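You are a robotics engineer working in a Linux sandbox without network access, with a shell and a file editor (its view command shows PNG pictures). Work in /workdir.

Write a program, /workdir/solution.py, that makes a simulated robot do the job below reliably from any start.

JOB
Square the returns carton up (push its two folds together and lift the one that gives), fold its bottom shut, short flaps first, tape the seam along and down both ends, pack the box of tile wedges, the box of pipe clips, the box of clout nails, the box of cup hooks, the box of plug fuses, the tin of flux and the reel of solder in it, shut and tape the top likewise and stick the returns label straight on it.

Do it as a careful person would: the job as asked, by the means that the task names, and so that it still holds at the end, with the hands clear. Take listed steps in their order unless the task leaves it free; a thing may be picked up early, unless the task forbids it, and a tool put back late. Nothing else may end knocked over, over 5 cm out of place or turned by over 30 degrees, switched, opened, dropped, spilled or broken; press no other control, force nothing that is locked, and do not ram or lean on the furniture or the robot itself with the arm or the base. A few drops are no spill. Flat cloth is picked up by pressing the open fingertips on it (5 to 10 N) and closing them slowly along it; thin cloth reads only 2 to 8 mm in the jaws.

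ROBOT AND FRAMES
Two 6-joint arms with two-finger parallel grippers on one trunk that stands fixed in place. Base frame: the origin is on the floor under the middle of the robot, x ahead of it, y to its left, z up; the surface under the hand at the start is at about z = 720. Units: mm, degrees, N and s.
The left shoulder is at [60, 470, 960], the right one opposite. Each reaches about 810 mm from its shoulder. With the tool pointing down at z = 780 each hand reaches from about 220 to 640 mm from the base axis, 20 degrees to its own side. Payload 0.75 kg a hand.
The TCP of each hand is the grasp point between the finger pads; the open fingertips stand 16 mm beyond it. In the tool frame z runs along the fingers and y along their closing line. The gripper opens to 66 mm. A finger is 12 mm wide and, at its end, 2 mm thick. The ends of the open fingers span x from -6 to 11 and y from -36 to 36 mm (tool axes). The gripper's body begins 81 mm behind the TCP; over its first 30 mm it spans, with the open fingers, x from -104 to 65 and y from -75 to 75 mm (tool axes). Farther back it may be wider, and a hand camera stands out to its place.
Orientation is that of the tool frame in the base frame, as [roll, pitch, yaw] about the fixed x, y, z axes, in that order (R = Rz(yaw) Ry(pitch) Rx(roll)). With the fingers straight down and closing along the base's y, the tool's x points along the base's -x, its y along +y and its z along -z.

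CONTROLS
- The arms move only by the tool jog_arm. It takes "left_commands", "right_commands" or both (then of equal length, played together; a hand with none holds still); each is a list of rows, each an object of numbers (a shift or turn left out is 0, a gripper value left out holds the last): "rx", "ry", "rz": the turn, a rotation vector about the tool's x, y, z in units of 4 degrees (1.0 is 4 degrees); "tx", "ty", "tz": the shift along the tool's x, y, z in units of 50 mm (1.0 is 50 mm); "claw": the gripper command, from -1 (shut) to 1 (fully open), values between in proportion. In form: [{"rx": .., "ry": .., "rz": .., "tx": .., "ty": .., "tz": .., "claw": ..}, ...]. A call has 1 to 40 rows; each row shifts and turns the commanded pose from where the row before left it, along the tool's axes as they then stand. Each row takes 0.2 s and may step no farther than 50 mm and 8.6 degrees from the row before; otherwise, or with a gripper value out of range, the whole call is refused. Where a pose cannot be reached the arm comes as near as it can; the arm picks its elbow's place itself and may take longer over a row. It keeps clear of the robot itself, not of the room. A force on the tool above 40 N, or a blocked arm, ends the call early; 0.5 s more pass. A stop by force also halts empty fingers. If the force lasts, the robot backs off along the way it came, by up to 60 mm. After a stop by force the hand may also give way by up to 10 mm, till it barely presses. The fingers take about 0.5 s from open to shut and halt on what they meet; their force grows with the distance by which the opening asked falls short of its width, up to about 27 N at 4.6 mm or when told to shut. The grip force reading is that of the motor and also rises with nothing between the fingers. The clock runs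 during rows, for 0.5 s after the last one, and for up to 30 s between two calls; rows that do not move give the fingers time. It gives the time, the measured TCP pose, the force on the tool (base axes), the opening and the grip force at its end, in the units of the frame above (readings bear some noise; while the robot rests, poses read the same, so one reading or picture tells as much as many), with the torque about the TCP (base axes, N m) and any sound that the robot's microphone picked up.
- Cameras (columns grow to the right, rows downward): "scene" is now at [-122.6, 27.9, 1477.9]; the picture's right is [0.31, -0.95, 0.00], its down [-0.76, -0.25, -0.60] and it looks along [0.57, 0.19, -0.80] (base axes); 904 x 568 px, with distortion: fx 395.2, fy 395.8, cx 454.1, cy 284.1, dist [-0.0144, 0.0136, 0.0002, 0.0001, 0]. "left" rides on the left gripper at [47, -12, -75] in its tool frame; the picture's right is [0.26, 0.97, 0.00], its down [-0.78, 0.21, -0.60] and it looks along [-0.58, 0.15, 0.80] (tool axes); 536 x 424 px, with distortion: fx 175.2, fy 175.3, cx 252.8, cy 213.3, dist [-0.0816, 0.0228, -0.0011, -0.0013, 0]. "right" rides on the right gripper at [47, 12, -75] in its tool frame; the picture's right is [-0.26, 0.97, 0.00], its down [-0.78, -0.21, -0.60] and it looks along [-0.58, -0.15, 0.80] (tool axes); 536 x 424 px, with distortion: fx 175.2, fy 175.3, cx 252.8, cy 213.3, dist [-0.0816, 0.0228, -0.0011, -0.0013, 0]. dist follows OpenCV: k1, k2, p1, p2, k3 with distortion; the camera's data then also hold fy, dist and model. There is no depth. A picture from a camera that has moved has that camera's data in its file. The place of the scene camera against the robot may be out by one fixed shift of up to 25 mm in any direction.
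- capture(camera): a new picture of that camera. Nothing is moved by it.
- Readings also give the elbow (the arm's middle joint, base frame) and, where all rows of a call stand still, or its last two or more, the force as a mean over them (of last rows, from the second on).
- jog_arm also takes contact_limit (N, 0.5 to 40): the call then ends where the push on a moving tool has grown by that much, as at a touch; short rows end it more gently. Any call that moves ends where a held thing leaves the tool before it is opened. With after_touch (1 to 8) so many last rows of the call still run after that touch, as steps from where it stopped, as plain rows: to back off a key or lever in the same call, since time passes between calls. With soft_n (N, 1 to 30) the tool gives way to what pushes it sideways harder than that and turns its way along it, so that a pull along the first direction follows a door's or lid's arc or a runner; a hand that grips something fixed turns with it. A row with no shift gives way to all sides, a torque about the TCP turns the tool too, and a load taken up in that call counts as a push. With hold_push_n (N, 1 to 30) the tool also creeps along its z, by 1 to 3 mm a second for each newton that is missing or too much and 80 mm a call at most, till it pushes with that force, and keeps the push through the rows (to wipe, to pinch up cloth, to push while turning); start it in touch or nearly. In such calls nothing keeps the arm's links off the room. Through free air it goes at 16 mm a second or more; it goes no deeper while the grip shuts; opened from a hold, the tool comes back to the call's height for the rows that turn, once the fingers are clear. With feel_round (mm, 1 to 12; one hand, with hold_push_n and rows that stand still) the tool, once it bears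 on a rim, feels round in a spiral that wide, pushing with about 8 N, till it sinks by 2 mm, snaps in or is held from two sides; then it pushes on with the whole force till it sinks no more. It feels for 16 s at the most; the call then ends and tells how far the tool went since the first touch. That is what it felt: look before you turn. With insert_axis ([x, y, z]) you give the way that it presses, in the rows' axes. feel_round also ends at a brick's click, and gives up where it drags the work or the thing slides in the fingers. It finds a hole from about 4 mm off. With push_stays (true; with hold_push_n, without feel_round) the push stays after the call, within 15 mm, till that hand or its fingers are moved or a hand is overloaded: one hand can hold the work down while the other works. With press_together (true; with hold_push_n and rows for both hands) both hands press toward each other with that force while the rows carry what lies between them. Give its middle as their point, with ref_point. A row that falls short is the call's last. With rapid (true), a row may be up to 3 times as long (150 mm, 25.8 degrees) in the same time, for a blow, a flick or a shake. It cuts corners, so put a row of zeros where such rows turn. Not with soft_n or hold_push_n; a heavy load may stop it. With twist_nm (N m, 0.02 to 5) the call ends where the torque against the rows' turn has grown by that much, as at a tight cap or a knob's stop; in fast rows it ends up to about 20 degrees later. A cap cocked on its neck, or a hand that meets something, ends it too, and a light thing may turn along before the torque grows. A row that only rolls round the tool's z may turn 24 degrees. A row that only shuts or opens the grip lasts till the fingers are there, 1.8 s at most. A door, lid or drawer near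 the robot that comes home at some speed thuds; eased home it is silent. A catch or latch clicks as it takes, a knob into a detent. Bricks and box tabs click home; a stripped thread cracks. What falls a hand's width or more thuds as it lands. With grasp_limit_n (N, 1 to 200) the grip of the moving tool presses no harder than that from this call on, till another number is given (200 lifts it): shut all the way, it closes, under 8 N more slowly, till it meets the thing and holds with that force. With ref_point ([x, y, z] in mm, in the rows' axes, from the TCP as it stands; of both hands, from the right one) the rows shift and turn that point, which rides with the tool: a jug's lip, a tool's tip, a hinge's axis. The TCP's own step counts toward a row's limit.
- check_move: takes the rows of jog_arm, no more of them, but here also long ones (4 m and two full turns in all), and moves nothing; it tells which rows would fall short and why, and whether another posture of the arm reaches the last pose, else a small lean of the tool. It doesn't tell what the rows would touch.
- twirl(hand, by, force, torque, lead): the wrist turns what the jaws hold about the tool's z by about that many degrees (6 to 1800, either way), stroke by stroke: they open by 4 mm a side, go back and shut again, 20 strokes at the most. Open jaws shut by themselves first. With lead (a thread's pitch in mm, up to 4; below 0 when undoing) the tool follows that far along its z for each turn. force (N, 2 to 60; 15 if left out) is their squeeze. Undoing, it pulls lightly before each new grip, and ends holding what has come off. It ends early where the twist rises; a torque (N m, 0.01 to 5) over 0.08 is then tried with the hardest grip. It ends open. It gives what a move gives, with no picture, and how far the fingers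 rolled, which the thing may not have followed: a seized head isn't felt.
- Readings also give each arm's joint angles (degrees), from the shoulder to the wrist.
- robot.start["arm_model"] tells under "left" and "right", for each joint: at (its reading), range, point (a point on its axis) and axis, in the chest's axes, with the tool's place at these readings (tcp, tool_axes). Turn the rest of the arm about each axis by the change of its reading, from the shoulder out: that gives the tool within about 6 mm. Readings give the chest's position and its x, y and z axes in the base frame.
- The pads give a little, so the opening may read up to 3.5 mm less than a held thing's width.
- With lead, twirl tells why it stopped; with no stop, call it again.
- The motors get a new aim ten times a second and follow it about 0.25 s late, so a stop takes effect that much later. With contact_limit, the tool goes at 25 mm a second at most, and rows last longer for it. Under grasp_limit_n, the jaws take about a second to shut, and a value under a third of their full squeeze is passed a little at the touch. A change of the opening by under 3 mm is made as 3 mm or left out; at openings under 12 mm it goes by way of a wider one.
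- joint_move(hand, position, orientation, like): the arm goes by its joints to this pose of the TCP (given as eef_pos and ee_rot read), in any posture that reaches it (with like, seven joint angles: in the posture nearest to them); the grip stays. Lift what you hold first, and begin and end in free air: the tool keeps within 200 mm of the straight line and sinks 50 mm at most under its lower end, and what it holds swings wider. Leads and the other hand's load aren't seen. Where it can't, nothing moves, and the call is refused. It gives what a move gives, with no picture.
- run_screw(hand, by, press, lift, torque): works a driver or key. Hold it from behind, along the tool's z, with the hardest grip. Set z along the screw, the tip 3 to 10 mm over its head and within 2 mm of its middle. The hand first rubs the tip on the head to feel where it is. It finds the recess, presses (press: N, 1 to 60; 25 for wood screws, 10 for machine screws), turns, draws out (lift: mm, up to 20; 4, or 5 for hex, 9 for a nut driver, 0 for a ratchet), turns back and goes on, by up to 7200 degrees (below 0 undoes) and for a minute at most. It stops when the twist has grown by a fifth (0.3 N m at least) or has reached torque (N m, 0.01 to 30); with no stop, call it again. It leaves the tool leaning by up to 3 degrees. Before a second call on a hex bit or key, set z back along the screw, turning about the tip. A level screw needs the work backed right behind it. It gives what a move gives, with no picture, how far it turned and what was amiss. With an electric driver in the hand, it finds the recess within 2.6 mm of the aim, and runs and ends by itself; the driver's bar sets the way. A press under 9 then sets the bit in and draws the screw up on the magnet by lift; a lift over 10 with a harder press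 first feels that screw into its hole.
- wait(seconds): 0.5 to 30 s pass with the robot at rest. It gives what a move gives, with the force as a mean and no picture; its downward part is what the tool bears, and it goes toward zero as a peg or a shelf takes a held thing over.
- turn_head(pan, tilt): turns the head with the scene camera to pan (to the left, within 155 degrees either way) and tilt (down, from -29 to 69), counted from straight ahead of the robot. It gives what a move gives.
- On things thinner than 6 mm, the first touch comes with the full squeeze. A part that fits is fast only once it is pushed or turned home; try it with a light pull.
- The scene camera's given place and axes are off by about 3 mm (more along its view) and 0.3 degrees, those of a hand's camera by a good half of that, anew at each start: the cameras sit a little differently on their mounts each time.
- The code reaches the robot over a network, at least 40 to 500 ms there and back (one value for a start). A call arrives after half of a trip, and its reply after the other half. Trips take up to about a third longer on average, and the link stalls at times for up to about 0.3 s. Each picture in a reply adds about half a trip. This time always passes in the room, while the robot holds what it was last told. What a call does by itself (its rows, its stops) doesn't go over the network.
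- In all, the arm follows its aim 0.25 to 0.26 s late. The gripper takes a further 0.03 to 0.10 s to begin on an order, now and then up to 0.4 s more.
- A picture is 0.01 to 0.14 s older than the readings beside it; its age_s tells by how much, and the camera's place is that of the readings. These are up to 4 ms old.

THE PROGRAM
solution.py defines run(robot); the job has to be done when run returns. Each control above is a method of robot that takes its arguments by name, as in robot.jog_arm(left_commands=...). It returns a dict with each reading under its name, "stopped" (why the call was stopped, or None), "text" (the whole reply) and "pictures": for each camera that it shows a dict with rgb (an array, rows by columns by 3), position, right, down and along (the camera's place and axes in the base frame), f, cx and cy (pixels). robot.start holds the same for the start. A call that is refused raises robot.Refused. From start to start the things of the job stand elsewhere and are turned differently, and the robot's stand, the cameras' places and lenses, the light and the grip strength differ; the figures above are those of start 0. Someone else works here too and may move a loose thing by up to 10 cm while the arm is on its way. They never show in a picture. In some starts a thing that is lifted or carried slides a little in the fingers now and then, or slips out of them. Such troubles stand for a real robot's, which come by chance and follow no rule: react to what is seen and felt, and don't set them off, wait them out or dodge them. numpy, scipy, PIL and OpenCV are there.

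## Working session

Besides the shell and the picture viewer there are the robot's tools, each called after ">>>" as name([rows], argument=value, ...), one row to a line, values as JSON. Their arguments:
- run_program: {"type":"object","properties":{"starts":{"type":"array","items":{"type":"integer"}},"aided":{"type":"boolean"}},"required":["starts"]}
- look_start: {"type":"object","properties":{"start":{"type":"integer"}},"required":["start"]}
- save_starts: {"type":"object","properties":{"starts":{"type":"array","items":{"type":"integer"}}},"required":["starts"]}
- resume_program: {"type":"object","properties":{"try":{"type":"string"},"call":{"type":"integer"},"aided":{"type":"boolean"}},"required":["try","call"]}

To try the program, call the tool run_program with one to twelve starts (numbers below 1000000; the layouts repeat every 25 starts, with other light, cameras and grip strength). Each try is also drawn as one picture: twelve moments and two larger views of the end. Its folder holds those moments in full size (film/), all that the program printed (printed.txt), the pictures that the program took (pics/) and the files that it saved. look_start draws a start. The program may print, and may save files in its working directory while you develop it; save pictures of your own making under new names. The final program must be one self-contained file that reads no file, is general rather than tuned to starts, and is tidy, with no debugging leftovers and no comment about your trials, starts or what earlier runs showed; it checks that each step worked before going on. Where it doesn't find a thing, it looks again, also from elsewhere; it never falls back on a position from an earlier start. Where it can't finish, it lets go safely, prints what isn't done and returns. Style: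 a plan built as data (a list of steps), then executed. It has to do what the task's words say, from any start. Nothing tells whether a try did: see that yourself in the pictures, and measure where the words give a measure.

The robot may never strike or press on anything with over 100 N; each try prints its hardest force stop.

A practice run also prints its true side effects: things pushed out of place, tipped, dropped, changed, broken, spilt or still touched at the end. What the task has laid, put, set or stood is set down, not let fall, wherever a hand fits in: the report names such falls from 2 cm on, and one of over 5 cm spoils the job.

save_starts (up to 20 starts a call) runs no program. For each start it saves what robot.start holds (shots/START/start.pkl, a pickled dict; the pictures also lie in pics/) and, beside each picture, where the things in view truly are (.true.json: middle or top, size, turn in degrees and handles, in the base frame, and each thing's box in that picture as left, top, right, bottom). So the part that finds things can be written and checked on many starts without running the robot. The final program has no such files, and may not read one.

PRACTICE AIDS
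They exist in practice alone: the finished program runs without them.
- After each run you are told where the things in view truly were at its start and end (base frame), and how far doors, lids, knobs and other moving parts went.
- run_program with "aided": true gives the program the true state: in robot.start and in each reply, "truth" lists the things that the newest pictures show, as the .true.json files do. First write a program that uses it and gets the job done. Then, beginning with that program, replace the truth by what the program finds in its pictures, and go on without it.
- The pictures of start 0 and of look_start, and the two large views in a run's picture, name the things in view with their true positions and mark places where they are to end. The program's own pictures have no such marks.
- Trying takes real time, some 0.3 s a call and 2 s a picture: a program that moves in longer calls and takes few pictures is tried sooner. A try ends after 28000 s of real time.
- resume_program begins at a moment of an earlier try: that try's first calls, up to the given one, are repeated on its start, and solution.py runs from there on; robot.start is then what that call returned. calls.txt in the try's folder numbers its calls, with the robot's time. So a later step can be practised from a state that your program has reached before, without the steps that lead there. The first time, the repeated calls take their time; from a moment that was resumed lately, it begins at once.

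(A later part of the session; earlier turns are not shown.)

```bash
cd /workdir; cat src/h_bench.py
```

```text
# ---------------------------------------------------------------- the things on the table

class Thing:
    """A thing on the table: its looks, the boxes that it fills, the hand on its side and where to search for it."""

    def __init__(self, name, parts, boxes, side, area, yaws):
        self.name, self.parts, self.boxes, self.side, self.area, self.yaws = name, parts, boxes, side, area, yaws
        self.pose = self.near = None
        self.upset = False

    @property
    def middle(self):
        return np.concatenate([part.points for part in self.parts]).mean(0)

    def lose(self):
        """Forgets the pose, but not the whereabouts."""
        if self.pose:
            self.pose, self.near = None, self.pose.p

    def blocks(self, pose=None):
        return [block(pose or self.pose, low, high) for low, high in self.boxes]


class Ware(Thing):
    """One of the things to pack. Its pose lies under its middle, with y the way that it is gripped.

    Its reach is how far from the shoulder an arm can still lift it. Once it is upset, it may lie in any stance."""

    def __init__(self, name, shape, looks, paint, reach=750):
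        super().__init__(name, [], [], 'left', ((170, -340), (780, 520)), range(0, 180, 15))
        self.shape, self.looks, self.paint, self.reach = vec(*shape), looks, paint, reach
        self.stances, self.slot, self.shifted = STANCES[:6 if looks is box_parts else 4], None, False
        self.lay(STANCES[0])

    def lay(self, stance):
        """Takes the ware to lie in one of its stances."""
        self.size, self.round = np.abs(stance @ self.shape), self.looks is not box_parts and stance[2, 2] != 0
        turn = Pose((self.size[2] * Z - self.shape[2] * stance[:, 2]) / 2, stance)
        shaded = {} if stance[2, 2] else {'pale': 'light', 'print': 'light'}
        body = [Part(shaded.get(paint, paint), turn @ points, facing if facing is None else stance @ facing)
                for paint, points, facing in self.looks(self.shape, self.paint) if facing is None or stance[2] @ facing >= 0]
        self.parts = body[:1] + HALO + body if self.looks is reel_parts else body
        x, y, _ = self.size / 2 * (0.9 if self.round else 1)
        self.boxes = [((-x, -y, 0), (x, y, self.size[2]))]
        self.grip, self.opening = max(self.size[2] - 20, 9), min(self.size[1] + 16, OPEN)


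# A ware lies flat, upside down, on either side or on either end.
STANCES = np.round([np.eye(3), rot_x(180), rot_x(90), rot_x(-90), rot_y(90), rot_y(-90)])
WARES = [('box of tile wedges', (75, 50, 36), box_parts, 'yellow'), ('box of pipe clips', (75, 48, 34), box_parts, 'blue'),
         ('box of clout nails', (70, 45, 32), box_parts, 'orange', 635), ('box of cup hooks', (70, 45, 28), box_parts, 'green'),
         ('box of plug fuses', (60, 40, 22), box_parts, 'purple'), ('tin of flux', (52, 52, 34), tin_parts, 'red'),
         ('reel of solder', (52, 52, 28), reel_parts, 'sooty')]
REST = vec(0, -20, 112, 0, 88, 0)
HAND_CAMERA = vec(47, 0, -75)
ALL_OVER = ((250, 300), (250, 120), (520, 300), (540, 60), (540, -160), (280, -300))
LEAFLET_LEAN = 30
TRUNK = block(WORLD, (-300, -560, 830), (150, 560, 960))


class Bench(Pilot):
    """The robot and what it has seen on its table."""

    def __init__(self, robot):
        super().__init__(robot)
        self.wares = [Ware(*row) for row in WARES]
        self.gun = Thing('tape gun', GUN_PARTS, [((-60, -12, 0), (80, 12, 45)), ((76, -30, 0), (188, 80, 56)),
                                                 ((180, -48, 0), (249, 10, 56))],
                         'right', ((140, -700), (640, -160)), range(-48, 49, 6))
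        self.label = Thing('returns label', LABEL_PARTS, [((-26, -60, 0), (84, 60, 76)), ((-57, -40, 60), (-26, 40, 76))],
                           'right', ((400, -620), (820, -60)), range(-54, 55, 6))
        self.carton = self.reserved = self.gun_home = self.label_grip = None
        self.low, self.high = vec(175, -900), vec(700, 900)
        self.unexplored = [block(WORLD, (175, -900, TABLE), (900, 900, 815)), block(WORLD, (690, -600, TABLE), (900, 600, 1020))]
        self.leaflet, self.chance = [], np.random.default_rng(0)

    def loose(self, but=None):
        """The wares that lie on the table."""
        return [ware for ware in self.wares if ware.pose and ware.slot is None and ware is not but]

    def fixtures(self, but=None):
        known = [thing for thing in (self.gun, self.label) if thing.pose and thing is not but]
        return self.unexplored + self.leaflet + [box for thing in known for box in thing.blocks()]

    def things(self, but=None):
        return self.fixtures(but) + [box for ware in self.loose(but) for box in ware.blocks()]

    def obstacles(self, but=None):
        return self.things(but) + ([self.carton.hull()] if self.carton else [])

    def reach_for(self, *paths):
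        for path in paths:
            self.approach(path, self.obstacles())

    def rest(self, *sides):
        for side in sides or SIDES:
            arm = self.arms[side]
            self.travel(side, REST, self.obstacles())
            if not arm.load.weight and (not arm.exact or norm(arm.pose.p - arm.goal.p) > 12):
                self.pin(side)

    def capture(self, camera):
        return View(self, camera, self.call('capture', camera=camera)['pictures'][camera])

    def look(self):
        """A picture of the table with the arms out of the way."""
        self.rest()
        return self.capture('scene')

    def peek(self, side, point, toward=None, along=np.zeros(3)):
        """A picture of a point from a hand camera near it: if need be from a given side, and rather along an axis."""
        poses, costs = [], []
        for bearing, slope in family(range(0, 360, 30), (35, 55, 80)):
            back = rot_z(bearing) @ rot_y(-slope) @ X
            hidden = screens(self.carton.hull(), point + 230 * back, point + 25 * back)
            if back @ toward > 0.45 if toward is not None else not hidden:
                turns = [frame(-back, x=X + 0.01) @ rot_z(roll) @ rot_y(45) for roll in range(0, 360, 30)]
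                poses += [Pose(point + 230 * back - R @ HAND_CAMERA, R) for R in turns]
                costs += [-10 * min(abs(back @ along), 0.55)] * len(turns)
        if not poses:
            raise OutOfReach(f'the carton hides {point.round()}')
        station = Station(stack(poses), OPEN, NO_PUSH, self.obstacles() + [TOP, TRUNK], (), np.array(costs))
        self.reach_for(self.plan(side, [station], want=30))
        return self.capture(side)

    def look_at(self, *spots, axes=None):
        """Pictures of spots on the table, each from the nearer hand that can get there.

        They are taken roughly along the x of some axes, or else from a new side each time."""
        views = []
        for x, y, *_ in spots:
            along = rot_z(self.chance.uniform(0, 360)) @ X if axes is None else axes @ rot_z(self.chance.uniform(-25, 25)) @ X
            for side in SIDES if y > 0 else SIDES[::-1]:
                with suppress(OutOfReach):
                    views.append(self.peek(side, vec(x, y, TABLE + 20), along=along))
                    self.rest(side)
                    break
        return views

    def sight(self, thing, views, pose=None, slack=6, size=110):
        """How a thing suits the best of some pictures, near a pose or else near where it was last seen."""
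        pose = pose or thing.pose
        neighbours = [ware.blocks()[0] for ware in self.loose(thing) if norm(ware.pose.p - pose.p) < 130]
        views = [view.behind(self.carton.hull(), *neighbours) for view in views]
        return fit(lambda: thing.parts, best_views(views, pose @ thing.middle, 4), pose, slack=slack, size=size, leash=30)

    def free_spots(self, thing, parts, yaws, views, near):
        """The poses, clear of other things, that a search for some parts turns up; only near a place, if one is given."""
        area = thing.area if near is None else (near[:2] - 135, near[:2] + 135)
        views, taken = [view.behind(self.carton.hull()) for view in views], self.obstacles()[len(self.unexplored):]
        return [pose for pose in search(parts, views, *area, yaws, 20)
                if gap_to_blocks(Balls((pose @ thing.middle)[None], np.zeros(1)), taken) > 12]

    def leads(self, thing, views, near):
        """How a thing suits some pictures at the spots where it may lie, the best first.

        The first picture is the scene camera's. It is also searched alone, since less is hidden in it."""
        fits = []
        for some in [views[:1], views][:len(views)]:
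            poses = self.free_spots(thing, thing.parts, thing.yaws, some, near)[:8]
            fits += [self.sight(thing, views, pose, slack=12, size=70) for pose in poses
                     if all(norm(pose.p - f.pose.p) > 8 for f in fits)]
        return sorted((f for f in fits if f.seen > 0.25 and f.merit > 0.4), key=lambda f: (not sure(f), -f.merit - f.proof))

    def stance_leads(self, ware, views, near):
        """How each stance of a ware suits some pictures at each spot where its paint shows, the best first."""
        leads, spots = [], self.free_spots(ware, [Part(ware.paint, drum(0, 0, 20, (25,)))], (0,), views, near)
        for spot in [spot for spot in spots if spot.p[0] > 215][:4]:
            close = best_views([view.behind(self.carton.hull()) for view in views], spot @ (25 * Z), 4)
            patches = [Patch(view, spot @ (25 * Z), 80, 50) for view in close]
            for stance in ware.stances:
                ware.lay(stance)
                for yaws in [(0,)] if ware.round else [(0, 20, 40), (60, 80, 100), (120, 140, 160)]:
                    starts = [spot @ slid(*way) for way in family((-16, 0, 16), (-16, 0, 16), yaws)]
                    start = max(starts, key=lambda pose: sum(patch.judge(ware.parts, pose)[0].sum() for patch in patches))
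                    leads.append((self.sight(ware, close, start, slack=10, size=80), stance))
        leads = [(seen, stance) for seen, stance in leads if seen.merit > 0.4 and seen.proof > 0.15 and seen.pose.p[0] > 205]
        return sorted(leads, key=lambda lead: (not sure(lead[0]), -lead[0].weight * (1 + lead[0].merit)))

    def find_upset(self, ware, view):
        """Finds a ware that may have tumbled or rolled, and its stance, in pictures of it from two sides."""
        views, near = [view], ware.near
        for spots, around in [((), near), *[((near,), near)] * (near is not None), (ALL_OVER, None)]:
            views += self.look_at(*spots)
            for seen, _ in self.stance_leads(ware, views, around)[:1]:
                close = sum((self.look_at(seen.pose.p, axes=seen.pose.R @ rot_z(turn)) for turn in (45, 135)), [])
                views += close
                for seen, stance in self.stance_leads(ware, [view, *close], seen.pose.p)[:1]:
                    if sure(seen):
                        ware.lay(stance)
                        ware.pose = seen.pose
                        return
        ware.lay(STANCES[0])

    def find(self, thing, views):
        """Finds a thing in some pictures, or else in further ones: of its whereabouts and at last of the whole table.

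        A lead that leaves a doubt, or that only one picture shows, is looked at from close by."""
        thing.lose()
        if thing.upset:
            self.find_upset(thing, views[0])
            if thing.pose:
                return
        views, near = list(views), thing.near
        for spots, around in [((), near), *[((near,), near)] * (near is not None), (ALL_OVER, None)]:
            views += self.look_at(*spots)
            for lead in self.leads(thing, views, around)[:2]:
                close = [] if sure(lead) and len(views) > 1 else self.look_at(lead.pose @ thing.middle, axes=lead.pose.R)
                views += close
                for seen in (self.sight(thing, some, lead.pose) for some in (views, close) if some):
                    if sure(seen):
                        thing.pose = seen.pose
                        return
        thing.upset = thing in self.wares
        raise Trouble(f'the {thing.name} is nowhere to be seen')

    def review(self, *things):
        """Looks whether the carton and some things, or else all unpacked wares, are still where they were."""
        view = self.look()
        self.follow_carton(view)
        things = things or [ware for ware in self.wares if ware.slot is None]
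        for thing in things:
            seen = thing.pose and self.sight(thing, [view])
            if seen and seen.seen > 0.6 and seen.quality < POOR:
                thing.lose()
            elif seen and seen.seen > 0.6 and norm(seen.pose.p - thing.pose.p) > 6:
                thing.pose = seen.pose
        for thing in things:
            if not thing.pose:
                self.find(thing, [view])
        return view

    def confirm(self, thing, view):
        """The pose at which a picture from close by shows a thing. It has to be about the known one."""
        seen = self.sight(thing, [view], size=150)
        if seen.quality < POOR or norm(seen.pose.p - thing.pose.p) > 25:
            thing.lose()
            raise Trouble(f'the {thing.name} is not where it was')
        return seen.pose

    def sight_carton(self, view, pose=None, shape=()):
        """How the carton suits a picture. Where a shape tells the long flaps' folds, they are fitted too."""
        carton = self.carton
        if isinstance(carton, Tube):
            return fit(tube_parts, [view], pose or carton.pose, (carton.angle,), size=260)
        return fit(lambda *folds: carton_parts(carton.top, {**carton.folds, **dict(zip(LONG, folds))}), [view],
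                   pose or carton.pose, shape, size=260)

    def follow_carton(self, view):
        """Updates the carton from a picture. It may have been shifted, and its long flaps may stand a little askew."""
        carton = self.carton
        seen = self.sight_carton(view)
        if seen.quality < 0.72 or norm(seen.pose.p - carton.pose.p) > 20:
            tries = [self.sight_carton(view, carton.pose @ slid(*shift, 0)) for shift in family((-60, 60), (-60, 60))]
            seen = max([seen, *tries], key=lambda f: f.weight)
        if seen.quality < 0.72 and isinstance(carton, Carton):
            folds = [carton.folds[flap] for flap in LONG]
            bent = self.sight_carton(view, seen.pose, folds)
            seen = bent if np.abs(np.subtract(bent.shape, folds)).max() < 30 else seen
        if seen.quality < 0.6:
            raise Trouble('the carton does not look as it should')
        carton.pose = seen.pose
        if isinstance(carton, Tube):
            carton.angle = max(abs(seen.shape[0]), 2)


# ---------------------------------------------------------------- getting ready

SURVEY = np.array([[25, -10, 145, 70, 45, 15], [-5, -15, 150, 100, 30, -110], [55, 25, 120, 75, -65, -45],
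                   [30, -10, 130, 160, 35, 40], [35, 40, 55, 165, -85, 150], [20, 0, 100, 50, 55, 140],
                   [70, 10, 125, -80, 80, 120], [65, 10, 130, -80, 40, 0], [70, 20, 115, -60, 95, -40],
                   [40, 15, 60, -5, 95, 10], [10, 45, 70, 85, 90, -30], [5, -5, 110, -50, 35, -60]], float)


def survey(bench):
    """Calibrates arms and cameras on pictures from many postures, and finds every thing in them."""
    bench.call('turn_head', pan=-5, tilt=52)
    views = [bench.look()]
    for side in SIDES:
        for q in SURVEY:
            bench.travel(side, q, bench.obstacles())
            views.append(bench.capture(side))
        bench.rest(side)
    matches = find_matches(views)
    if calibrate(bench, views, matches) < 500:
        raise Trouble('the pictures have too little in common')
    for camera in ('scene', *SIDES):
        bench.whites[camera] = table_colour([view for view in views if view.camera == camera])
    views[0] = bench.look()
    bench.carton = Tube(search(tube_parts(2), views[:1], (220, -240), (560, 160), range(-40, 41, 5), 1)[0], 2)
    bench.follow_carton(views[0])
    for thing in (bench.label, bench.gun, *bench.wares):
        bench.find(thing, views)
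        if thing is bench.label:
            note_leaflet(bench, triangulated(views, matches))
    level(bench, views)
    take_stock(bench)


def note_leaflet(bench, spots):
    """The leaflet leans at the back, left of the label. Spots on its face tell where."""
    x, _, z = spots[np.all(np.abs(spots - (800, 100, 880)) < (240, 200, 100), axis=1)].T
    if len(x) < 30:
        raise Trouble('the back of the table does not show')
    foot = np.median(x - (z - TABLE) * math.tan(math.radians(LEAFLET_LEAN)))
    face = Pose(vec(foot - 10, 0, TABLE), rot_y(LEAFLET_LEAN))
    bench.leaflet, bench.high = [block(face, (0, bench.label.pose.p[1] + 90, 0), (200, 600, 330))], vec(foot - 15, 900)


def take_stock(bench):
    """Notes the gun's place, and how far the things show the table to reach."""
    bench.unexplored, bench.gun_home = [], bench.gun.pose
    spread = np.concatenate([corners(box) for box in bench.obstacles()[len(bench.leaflet):]])[:, :2]
    bench.low, bench.high[1] = spread.min(0), spread[:, 1].max()


def level(bench, views):
    """Corrects the heights of arms and cameras, so that the wares are seen to stand on the table."""
    close = [view for view in views if view.camera == 'left']
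    lift = np.median([fit(lambda up, parts=ware.parts: [part._replace(points=part.points + up * Z) for part in parts],
                          best_views(close, ware.pose @ ware.middle, 7), ware.pose, (0,), slack=6, size=110).shape[0]
                      for ware in bench.wares])
    for shift in (bench.left.base, bench.right.base, bench.head_shift):
        shift[2] -= np.clip(lift, -8, 8)
    for view in views:
        view.place()
    for thing in (bench.label, bench.gun, *bench.wares):
        thing.pose = bench.sight(thing, [view for view in views if view.camera != other(thing.side)], slack=4).pose


def check_survey(bench):
    bench.review(bench.label, bench.gun, *bench.wares)


def work_sites(bench):
    """Where the carton stands to have its bottom shut, to be packed and to have its top shut."""
    x = bench.low[0] + 125
    packing = on_table(max(x, 345), np.interp(x, (345, 420), (-25, 20)), np.interp(x, (345, 420), (160, 150)))
    return on_table(max(x, 389), -62, 163), packing, on_table(max(x, 412), -55, 152)
```

```bash
cd /workdir; sed -n 379,440p runs/129_start301/log.txt | cut -c1-200; echo ======; sed -n 379,425p runs/129_start298/log.txt | cut -c1-200; echo =====; sed -n 454,500p runs/129_start300/log.txt | cut -c1-200
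```

```text
310 grip L 469,247,745 e -2,0,1 r0 F -2,1,4 w39
311 pick_up L 468,247,789 e -2,0,0 r1 F 2,-2,-3 w39
312 pick_up L 471,245,835 e 1,-2,1 r0 F 1,0,-3 w39
   INJECT box of plug fuses 494,71,948
313 travel L 486,70,971 e -1,-3,9 r0 F -1,2,-1 w66 heard:thud
314 grip L 486,69,971 e -1,-4,9 r1 F 0,1,-2 w0
!! pack the box of plug fuses: injected slip
315 back_out L 471,247,834 e 0,0,0 r0 F 0,0,-2 w0
316 travel L 312,467,1054 e 0,-3,1 r0 F 3,0,1 w0
   [317s] C 367,60,772 y-20 t90 btf=0
   carton 338,-23,160 -> 339,-22,160  q0.82
   stances 1 []
318 travel L 436,148,849 e 0,-6,2 r0 F -5,3,0 w0
319 grip L 436,148,848 e 1,-6,2 r0 F 1,-2,-1 w66
   [320l]
321 travel L 311,467,1054 e -2,-3,1 r0 F 3,0,1 w66
   stances 2 []
322 travel L 294,412,821 e 0,-2,2 r0 F -4,0,2 w66
   [323l]
324 travel L 312,469,1055 e -1,-2,1 r0 F 3,0,2 w66
325 travel L 300,235,813 e 0,0,2 r1 F -3,1,0 w66
   [326l]
327 travel L 311,469,1054 e -1,-1,1 r0 F 4,1,1 w66
328 travel L 461,375,849 e -2,-2,1 r0 F -5,0,0 w66
   [329l]
330 travel L 311,466,1054 e -1,-4,1 r0 F 2,0,2 w66
331 travel L 470,168,808 e -2,-2,1 r0 F -4,2,1 w66
   [332l]
333 travel L 314,468,1056 e 1,-3,3 r0 F 4,0,2 w66
334 travel R 490,-243,845 e 0,2,-1 r0 F -4,-2,0 w52
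335 grip R 491,-242,845 e 2,2,-2 r0 F -5,-2,0 w66
   [336r]
337 travel R 317,-473,1052 e 1,2,0 r0 F 2,0,1 w66
338 travel R 262,-381,857 e 1,2,-1 r0 F 0,0,0 w66
   [339r]
340 travel R 316,-475,1052 e 0,0,0 r0 F 0,0,-1 w66
   stances 8 []
   UPSET box of plug fuses None 60,40,22 true [505.0, 111.0, 731.0] -148.0 0
   leads box of plug fuses 1 []
341 travel L 369,119,810 e -2,-1,-1 r0 F -1,1,1 w66
   [342l]
343 travel L 311,469,1054 e -1,-1,1 r1 F 1,0,-1 w66
   leads box of plug fuses 2 []
344 travel L 324,280,865 e 0,-2,1 r0 F -4,0,2 w66
   [345l]
346 travel L 312,467,1055 e -1,-3,2 r0 F 3,-1,2 w66
347 travel L 234,208,857 e 1,-3,4 r0 F 0,0,1 w66
   [348l]
349 travel L 312,468,1056 e -1,-2,3 r0 F 1,1,-2 w66
350 travel L 421,295,851 e 0,-5,5 r0 F -4,1,0 w66
   [351l]
352 travel L 313,469,1056 e 0,-2,3 r0 F 3,0,2 w66
353 travel L 469,167,808 e -3,-3,1 r0 F -4,3,0 w66
   [354l]
355 travel L 310,468,1054 e -2,-2,1 r0 F 4,0,0 w66
356 travel R 482,-274,808 e 0,1,1 r0 F -4,-2,2 w66
   [357r]
358 travel R 317,-473,1049 e 1,2,-3 r0 F 3,0,1 w66
359 travel R 261,-381,858 e 1,2,1 r0 F 0,0,1 w66
   [360r]
361 travel R 316,-474,1051 e 0,1,-1 r0 F 0,0,-2 w66
   leads box of plug fuses 8 []
======
   INJECT box of plug fuses 538,73,963
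291 travel L 529,78,979 e 0,0,4 r1 F -5,4,0 w66 heard:thud
292 grip L 529,77,979 e 0,-1,4 r1 F -4,3,0 w0
!! pack the box of plug fuses: injected slip
294 back_out L 477,232,834 e 1,0,0 r0 F -1,0,-2 w0
295 travel L 318,471,1051 e 1,1,0 r0 F 3,0,1 w0
   [296s] C 367,64,772 y-20 t90 btf=-0
   carton 342,-20,160 -> 342,-20,160  q0.73
   stances 1 []
297 travel L 470,193,806 e 0,1,-1 r0 F -3,2,1 w0
298 grip L 472,192,806 e 2,0,-1 r1 F -3,2,1 w65
   [299l]
300 travel L 318,471,1052 e 0,1,0 r1 F 4,0,2 w65
   stances 2 []
301 travel L 293,416,819 e 0,2,0 r0 F -4,0,2 w65
   [302l]
303 travel L 318,471,1052 e 0,1,1 r0 F 3,0,2 w65
304 travel L 300,237,811 e 0,1,-1 r0 F -4,2,1 w65
   [305l]
306 travel L 319,471,1052 e 1,1,0 r0 F 3,-1,1 w65
307 travel L 463,379,849 e 1,1,1 r0 F -4,0,2 w65
   [308l]
309 travel L 318,470,1052 e 0,0,0 r0 F 2,0,0 w65
310 travel L 481,176,807 e 0,1,0 r0 F -4,3,2 w65
   [311l]
312 travel L 319,470,1052 e 1,0,0 r0 F 3,0,2 w65
313 travel R 427,-220,808 e 1,0,1 r0 F -2,-2,1 w66
   [314r]
315 travel R 308,-468,1052 e 1,-2,-1 r0 F 3,0,1 w66
316 travel R 262,-383,858 e 2,0,0 r0 F 2,0,0 w66
   [317r]
318 travel R 308,-467,1053 e 1,-1,0 r0 F 1,0,-2 w66
   stances 8 []
   UPSET box of plug fuses None 60,40,22 true [514.0, 14.0, 731.0] -6.0 0
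   leads box of plug fuses 1 ['659,-36,86 q0.02 m0.42 p0.00 s0.56']
319 travel R 598,-149,806 e -2,2,-1 r1 F -5,-4,1 w66
   [320r]
321 travel R 309,-467,1053 e 2,0,0 r1 F 2,0,0 w66
322 travel L 414,136,806 e -1,-1,0 r0 F -2,2,2 w65
   [323l]
324 travel L 318,471,1051 e 0,1,0 r0 F 2,0,0 w65
   leads box of plug fuses 3 ['516,7,-5 q0.64 m0.94 p0.01 s0.42']
325 travel L 442,110,811 e 0,0,0 r0 F -5,2,1 w65
   [326l]
327 travel L 319,471,1053 e 1,1,2 r0 F 3,1,1 w65
   find box of plug fuses 1 517,7,-8 q0.56 m1.16 p0.29 err 3,-7,-2
328 travel L 522,29,801 e 8,9,1 r1 F -3,4,3 w65
=====
   INJECT reel of solder 571,107,973
359 travel L 563,106,993 e -1,-1,5 r1 F 1,-1,-2 w66 heard:thud
360 grip L 564,106,997 e 0,-1,9 r2 F 7,-6,2 w0
!! pack the reel of solder: injected slip
361 back_out L 598,267,835 e 2,2,1 r1 F 7,-2,-2 w0
362 travel L 315,467,1055 e 0,1,0 r0 F 3,1,1 w0
   [363s] C 368,60,772 y-20 t90 btf=-0
   carton 342,-24,160 -> 342,-25,160  q0.77
   stances 1 []
364 travel L 451,165,807 e 1,-1,0 r0 F -3,1,0 w0
365 grip L 453,164,807 e 3,-2,0 r0 F -2,2,2 w66
   [366l]
367 travel L 315,467,1052 e 0,2,-2 r0 F 3,0,1 w66
   stances 2 ['2 639,13,73 q0.24 m0.70 w9', '2 640,15,22 q0.20 m0.70 w9']
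368 travel L 524,64,808 e 1,0,-3 r0 F -4,2,1 w66
   [369l]
370 travel L 314,466,1054 e 0,0,0 r0 F 2,0,1 w66
371 travel L 660,138,816 e 3,1,2 r1 F -4,3,1 w66
   [372l]
373 travel L 316,466,1055 e 1,0,0 r0 F 2,0,0 w66
   stances 3 ['2 658,-1,30 q0.43 m0.95 w57', '3 657,4,177 q0.45 m0.99 w53', '2 655,2,65 q0.46 m0.98 w47']
   UPSET reel of solder 658,-1,30 52,28,52 true [656.0, -18.0, 734.0] 128.0 180
   find reel of solder 1 658,-1,30 q-0.62 m-0.34 p0.00 err 2,17,82
374 travel R 635,-20,829 e -1,3,0 r0 F -4,-2,2 w66
375 grip R 635,-20,829 e 0,3,0 r0 F -2,-2,3 w0
376 drag R 530,-133,825 e 1,-4,-3 r0 F 3,2,-4 w0
377 travel R 311,-473,1050 e 0,0,-2 r0 F 3,1,0 w0
   [378s] C 368,60,772 y-20 t90 btf=-0
   carton 342,-25,160 -> 342,-24,160  q0.77
   stances 1 []
379 travel R 537,-162,804 e 0,2,-2 r0 F -4,-2,0 w0
380 grip R 538,-161,804 e 1,3,-3 r0 F -2,-2,1 w66
   [381r]
382 travel R 312,-475,1051 e 1,-2,-1 r0 F 4,0,1 w66
   stances 2 ['1 655,-23,0 q0.77 m1.13 w23', '3 647,-33,-42 q0.28 m0.76 w26', '2 648,-33,140 q0.27 m0.75 w26']
383 travel R 537,-73,813 e -2,1,2 r0 F -4,-3,1 w66
   [384r]
385 travel R 311,-475,1050 e 1,-2,-2 r0 F 3,1,1 w66
386 travel R 595,-138,806 e -2,0,-1 r0 F -5,-3,0 w66
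   [387r]
388 travel R 312,-473,1051 e 1,-1,-1 r1 F 2,0,1 w66
   stances 3 ['1 654,-23,12 q0.73 m1.32 w74', '2 648,-31,114 q0.39 m0.94 w68', '2 703,-164,91 q0.69 m1.26 w59']
   UPSET reel of solder 654,-23,12 52,52,28 true [656.0, -18.0, 734.0] 128.0 180
   find reel of solder 1 654,-23,12 q-0.27 m0.10 p0.00 err -2,-5,0
389 travel R 634,-42,810 e 0,0,2 r1 F -5,-3,2 w66
390 grip R 635,-41,812 e 2,1,3 r1 F 0,0,0 w0
392 drag R 527,-152,804 e 0,-3,-4 r1 F 2,1,-3 w0
```

```bash
cd /workdir; cat src/g_eyes.py | sed -n 1,206p; cat w/pm.py; cat w/st.py; ls runs/129_start301/pics | tail -n +150 | head -60 | tr '\n' ' '
```

```text
# ---------------------------------------------------------------- finding things

TABLE_GRID = grid(vec(300, -420, TABLE), np.arange(0, 750, 8)[:, None] * Y, np.arange(0, 380, 8)[:, None] * X)


def table_colour(views):
    colours = np.concatenate([sample(view.rgb, view.project(TABLE_GRID)).reshape(-1, 3) for view in views]).astype(float)
    grey = colours[colours.max(1) < 1.4 * colours.min(1)]
    return np.median(grey[grey[:, 1] > 0.55 * np.percentile(grey[:, 1], 90)], 0)


def unhidden(view):
    """Which pixels of a picture show neither the arms nor the robot's slab."""
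    height, width = view.rgb.shape[:2]
    ground = view.on_level(np.mgrid[2:width:4, 2:height:4].T, SLAB.pose.p[2] + SLAB.half[2])
    free = (ground[..., 0] > SLAB.pose.p[0] + SLAB.half[0] + 4) | (view.pose.p[0] > 175)
    free = cv2.resize(free.astype(np.uint8), (width, height), interpolation=cv2.INTER_NEAREST)
    for side, (centres, radii) in view.arms.items():
        local = view.pose.local(centres)
        sizes = view.matrix[0, 0] * (radii + 4) * np.linalg.norm(local, axis=1) / np.maximum(local[:, 2], 1) ** 2
        some = slice(2 * len(FINGER) if side == view.camera else None)
        for pixel, size in zip(view.project(centres)[some], sizes[some]):
            if pixel[0] > -999 and size < 200:
                cv2.circle(free, pixel.round().astype(int).tolist(), round(size), 0, -1)
    if view.camera in SIDES:
        free[int(0.8 * height):] = 0
    return free


class Samples:
    """The colours that a picture shows at some points."""

    def __init__(self, view, points):
        pixels = view.project(points)
        self.seen = sample(view.free, pixels, cv2.INTER_NEAREST).astype(np.float32)
        for box in view.screens:
            self.seen[screens(box, view.pose.p, points)] = 0
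        red, green, blue = np.moveaxis(np.log((sample(view.rgb, pixels) + np.float32(4)) / np.float32(view.white + 4)), -1, 0)
        self.red, self.blue, self.light = red - green, blue - green, (red + green + blue) / 3

    def unshaded(self, size):
        """A grid of samples with their brightness taken against the bare table, in squares of so many of them."""
        plain = (self.seen > 0) & (np.hypot(self.red, self.blue) < 0.25)
        if size < len(plain):
            coarse = np.where(plain, self.light, -1)[::4, ::4]
            table = cv2.resize(ndimage.percentile_filter(coarse, 85, size // 4), plain.shape[::-1])
        else:
            table = np.percentile(self.light[plain], 70) if plain.mean() > 0.05 else 0
        self.light -= np.clip(table, -1, 0.3)
        return self

    def likeness(self, name):
        paint = PAINTS[name]
        strength = (self.red * paint.red + self.blue * paint.blue) / (paint.red ** 2 + paint.blue ** 2 + 1e-9)
        strength = np.clip(strength, paint.weakest, paint.strongest)
        spread = 0.07 + 0.15 * np.hypot(self.red, self.blue) + 0.04 * np.maximum(-self.light, 0)
        off = np.hypot(self.red - strength * paint.red, self.blue - strength * paint.blue) / spread
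        shade = (self.light - np.clip(self.light, paint.darkest, paint.lightest)) / 0.2
        return np.exp(-off ** 2 - shade ** 2)

    def evidence(self, name):
        """From 1 where the paint shows to -1 where something else does; 0 where nothing can be told."""
        if name is None:
            return 0 * self.seen
        if name in PAINTS:
            return self.seen * (2 * self.likeness(name) - 1)
        middle, span = SHADES[name]
        shade = (self.light - middle) / span
        if name in ('dark', 'sooty'):
            shade = np.minimum(shade, 3.5 - 10 * np.hypot(self.red, self.blue))
        return self.seen * np.clip(shade, -1, 1)


class Patch:
    """A picture redrawn as seen straight toward a spot, to hold drawings of a thing against."""

    def __init__(self, view, centre, radius, size):
        self.pose = Pose(view.pose.p, frame(centre - view.pose.p, x=view.pose.R[:, 0] + 0.01))
        depth = norm(centre - view.pose.p)
        span = min(radius / depth, 1.4)
        ticks = np.linspace(-span, span, size)[:, None] * depth
        self.samples = Samples(view, grid(centre, ticks * self.pose.R[:, 0], ticks * self.pose.R[:, 1])).unshaded(size)
        self.size, self.scale = size, (size - 1) / 2 / span
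        self.names, self.maps = [None], self.samples.evidence(None).reshape(1, -1)

    def draw(self, parts, pose):
        canvas, eye = np.zeros((self.size, self.size), np.uint8), pose.local(self.pose.p)
        local = (self.pose.inverse() @ pose) @ np.concatenate([part.points for part in parts])
        pixels = (16 * (self.scale * local[:, :2] / np.maximum(local[:, 2:], 10) + (self.size - 1) / 2)).astype(np.int32)
        for paint, points, facing in parts:
            outline, pixels = pixels[:len(points)], pixels[len(points):]
            if paint not in self.names:
                self.names.append(paint)
                self.maps = np.vstack([self.maps, self.samples.evidence(paint).ravel()])
            if facing is None or (eye - points[0]) @ facing > 0:
                cv2.fillConvexPoly(canvas, cv2.convexHull(outline), self.names.index(paint), shift=4)
        return canvas.ravel()

    def judge(self, parts, pose):
        """The evidence for a drawing, and how many of its pixels are in view, paint by paint."""
        canvas = self.draw(parts, pose)
        inside = np.flatnonzero(canvas)
        paints = canvas[inside]
        return np.array([np.bincount(paints, weights, len(self.names))[1:]
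                         for weights in (self.maps[paints, inside], self.samples.seen.ravel()[inside], None)])


POOR = 0.15
Fit = namedtuple('Fit', 'pose shape quality merit proof seen weight')


def patches_for(parts, views, pose, slack, size):
    """Patches that take in a thing, and the thing's radius."""
    points = pose @ np.concatenate([part.points for part in parts])
    centre = (points.min(0) + points.max(0)) / 2
    radius = np.linalg.norm(points - centre, axis=1).max()
    return [Patch(view, centre, 1.1 * radius + 2 * slack, size) for view in views], radius


def verdict(patches, parts, pose, shape=()):
    """How well a drawing suits some patches: its quality goes by the worst paint and its merit by all of them.

    A paint that hardly shows counts for little, and the quality allows for those that show in patches only.
    The proof is how clearly the first paint does show in the best picture."""
    evidence, seen, total = np.array([patch.judge(parts, pose) for patch in patches]).swapaxes(0, 1)
    doubt = 0.04 * seen.sum() + 1
    marks = (evidence.sum(0) + doubt / 2) / (seen.sum(0) + doubt)
    quality = (marks + 0.45 * np.isin(patches[0].names[1:], PATCHY)).min()
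    proof = (evidence[:, 0] / (seen[:, 0] + 0.04 * total.sum(1) + 1)).max()
    return Fit(pose, tuple(shape), quality, marks.mean() + marks.min(), proof, (seen.sum(1) / (total.sum(1) + 1)).max(),
               evidence.sum(1) @ [patch.scale ** -2 for patch in patches])


def sure(seen):
    """Whether a Fit leaves no doubt that the thing is there."""
    return seen.seen > 0.5 and seen.quality > POOR and seen.merit > 0.6 and seen.proof > 0.25


def fit(parts_of, views, pose, shape=(), slack=12, size=150, leash=math.inf):
    """The pose in a given one's level, and the shape numbers, at which a thing's drawing suits the pictures best."""
    patches, radius = patches_for(parts_of(*shape), views, pose, slack, size)

    def misfit(x):
        evidence = sum(patch.judge(parts_of(*x[3:]), pose @ slid(*x[:3]))[0].sum() for patch in patches)
        return 1000 * max(norm(x[:2]) - leash, 0) - evidence

    x = vec(0, 0, 0, *shape)
    for step in (slack, slack / 3):
        simplex = x + step * np.vstack([0 * x, np.diag([1, 1, 60 / radius] + [0.5] * len(shape))])
        x = optimize.minimize(misfit, x, method='Nelder-Mead', options={'initial_simplex': simplex, 'xatol': 0.25, 'fatol': 1e9}).x
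    return verdict(patches, parts_of(*x[3:]), pose @ slid(*x[:3]), x[3:])


def top_view(parts):
    """Spots of a thing as seen from above, and of the table round it: paint, x, y and height."""
    tops = [(part, cv2.convexHull(part.points[:, :2].astype(np.float32))) for part in parts
            if part.facing is None or part.facing[2] > 0]
    points = np.concatenate([part.points for part in parts])[:, :2]
    low, high = points.min(0), points.max(0)
    pitch = math.sqrt(np.prod(high - low) / 70)
    spots = []
    for x, y in itertools.product(*(np.linspace(a - 1.5 * pitch, b + 1.5 * pitch, round((b - a) / pitch) + 4)
                                    for a, b in zip(low, high))):
        depths = [cv2.pointPolygonTest(hull, (x, y), True) for _, hull in tops]
        over = [part for (part, _), depth in zip(tops, depths) if depth >= 0]
        if over and over[-1].paint:
            spots.append((over[-1].paint, x, y, over[-1].points[:, 2].max()))
        elif not over and -2 * pitch < max(depths) < -0.9 * pitch:
            spots.append(('table', x, y, 0))
    return spots


def search(parts, views, low, high, yaws, count):
    """The poses between two corners of the table at which a thing's top fits the pictures best."""
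    spots, cell = top_view(parts), 4
    border = math.ceil(max(math.hypot(x, y) for _, x, y, _ in spots) / cell)
    rows, columns = (math.ceil((b - a) / cell) for a, b in zip(low, high))
    plane = grid(vec(*low, TABLE), cell * np.arange(-border, columns + border)[:, None] * Y,
                 cell * np.arange(-border, rows + border)[:, None] * X)
    maps = {}
    for height in {spot[3] for spot in spots}:
        samples = [Samples(view, plane + height * Z).unshaded(36) for view in views]
        for paint in {spot[0] for spot in spots if spot[3] == height}:
            mean = sum(s.evidence(paint) for s in samples) / (0.5 + sum(s.seen for s in samples))
            weight = (0.25 if paint in ('table', 'light') else 1) / sum(spot[0] == paint for spot in spots) ** 0.7
            maps[paint, height] = weight * cv2.blur(mean, (2, 2))
    scores = np.zeros((len(yaws), rows, columns), np.float32)
    for score, yaw in zip(scores, yaws):
        for paint, x, y, height in spots:
            i, j = border + np.round(rot_z(yaw)[:2, :2] @ (x, y) / cell).astype(int)
            score += maps[paint, height][i:i + rows, j:j + columns]
    best = scores.max(0)
    peaks = sorted(np.argwhere(best == ndimage.maximum_filter(best, 9)).tolist(), key=lambda at: -best[at[0], at[1]])
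    return [on_table(low[0] + cell * i, low[1] + cell * j, yaws[scores[:, i, j].argmax()]) for i, j in peaks[:count]]


def best_views(views, point, count):
    """The pictures that show a point most closely."""
    def detail(view):
        around = point + family((-25, 25), (-25, 25), (0,))
        steep = -unit(point - view.pose.p)[2]
        return Samples(view, around).seen.mean() ** 2 * steep * view.matrix[0, 0] / norm(point - view.pose.p)

    return sorted(views, key=detail)[-count:]
# pm.py RUNDIR cols name[:x0,y0,x1,y1[,scale]]... -> w/m.jpg
import sys,cv2,numpy as np,glob
R=glob.glob('/workdir/runs/'+sys.argv[1])[-1]; cols=int(sys.argv[2]); ims=[]; crop=None
for a in sys.argv[3:]:
    n,_,c=a.partition(':')
    im=cv2.imread(sorted(glob.glob(f'{R}/pics/{n}*.png'))[0])
    if c: crop=[float(v) for v in c.split(',')]
    if crop:
        x0,y0,x1,y1=map(int,crop[:4]); s=crop[4] if len(crop)>4 else 1
        im=cv2.resize(im[y0:y1,x0:x1],None,fx=s,fy=s,interpolation=cv2.INTER_CUBIC)
    im=(255*(im/255.)**0.75).astype(np.uint8); cv2.putText(im,n,(3,14),0,0.5,(0,255,255),1); ims.append(im)
H=max(i.shape[0] for i in ims); W=max(i.shape[1] for i in ims); ims=[cv2.copyMakeBorder(i,0,H-i.shape[0],0,W-i.shape[1],0) for i in ims]
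while len(ims)%cols: ims.append(ims[0]*0)
im=np.vstack([np.hstack(ims[i:i+cols]) for i in range(0,len(ims),cols)]); cv2.imwrite('/workdir/w/m.jpg',im); print(im.shape)
# load(run,start,step) -> Dev bench at that state (offline)
exec(open('/workdir/w/lib.py').read())
import base64
LAST=ONCE=0; RESUME=RESUME0=b''
os.chdir('/workdir/w/dry'); exec(open('/workdir/src/dev.py').read())
def load(run,start,step):
    global RESUME,RESUME0
    n,a,b=pickle.load(open(f'/workdir/runs/{run:03d}_start{start}/state{step:02d}.pk','rb')); RESUME,RESUME0=base64.b64encode(a),base64.b64encode(b)
    r=_R(); r.start=None; d=Dev(r); B[:]=[d]; d.say=print; return d
322_scene.png 323_scene.json 323_scene.png 326_left.json 326_left.png 328_left.json 328_left.png 338_scene.json 338_scene.png 339_scene.json 339_scene.png 342_left.json 342_left.png 344_left.json 344_left.png 353_scene.json 353_scene.png 356_left.json 356_left.png 359_left.json 359_left.png 362_left.json 362_left.png 365_left.json 365_left.png 368_left.json 368_left.png 372_right.json 372_right.png 375_right.json 375_right.png 379_left.json 379_left.png 382_left.json 382_left.png 385_left.json 385_left.png 388_left.json 388_left.png 391_left.json 391_left.png 394_right.json 394_right.png 397_right.json 397_right.png 399_scene.json 399_scene.png 401_left.json 401_left.png 404_left.json 404_left.png 407_left.json 407_left.png 410_left.json 410_left.png 413_left.json 413_left.png 416_right.json 416_right.png 419_right.json 
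```

```bash
cd /workdir; python3 w/pm.py 129_start301 2 338_s:250,120,786,544,1 342_l:0,0,536,424,1 356_l 365_l; ls runs/129_start301/pics | grep png | sed -n 66,84p | tr '\n' ' '; grep -n "hull" src/e_carton.py -A6 | head -40; grep -n purple src/f_looks.py
```

```text
(848, 1072, 3)
279_left.png 289_scene.png 290_scene.png 293_left.png 295_left.png 306_scene.png 307_scene.png 310_right.png 312_right.png 322_scene.png 323_scene.png 326_left.png 328_left.png 338_scene.png 339_scene.png 342_left.png 344_left.png 353_scene.png 356_left.png 20:    def hull(self):
21-        c, s = cos_sin(self.angle)
22-        return block(self.pose, (-HALF_TUBE, -122 - 170 * max(c, 0), 0), (HALF_TUBE, 122 - 170 * min(c, 0), 10 + 168 * s))
23-
24-
25-class Carton:
26-    """The standing carton. Its pose lies on the table under its middle, with x along the seam and toward the robot.
--
57:    def hull(self):
58-        return self.body(max(FLAP * max(cos_sin(fold)[0], 0) for fold in self.folds.values()))
13:    'purple': Paint(0.23, 0.55, 0.45, 1.5, -2, 0), 'red': Paint(1, -0.03, 0.3, 1.4, -1.8, 0.2)}
14:PATCHY = ('tin', 'light', 'print', 'yellow', 'blue', 'orange', 'green', 'purple')
```

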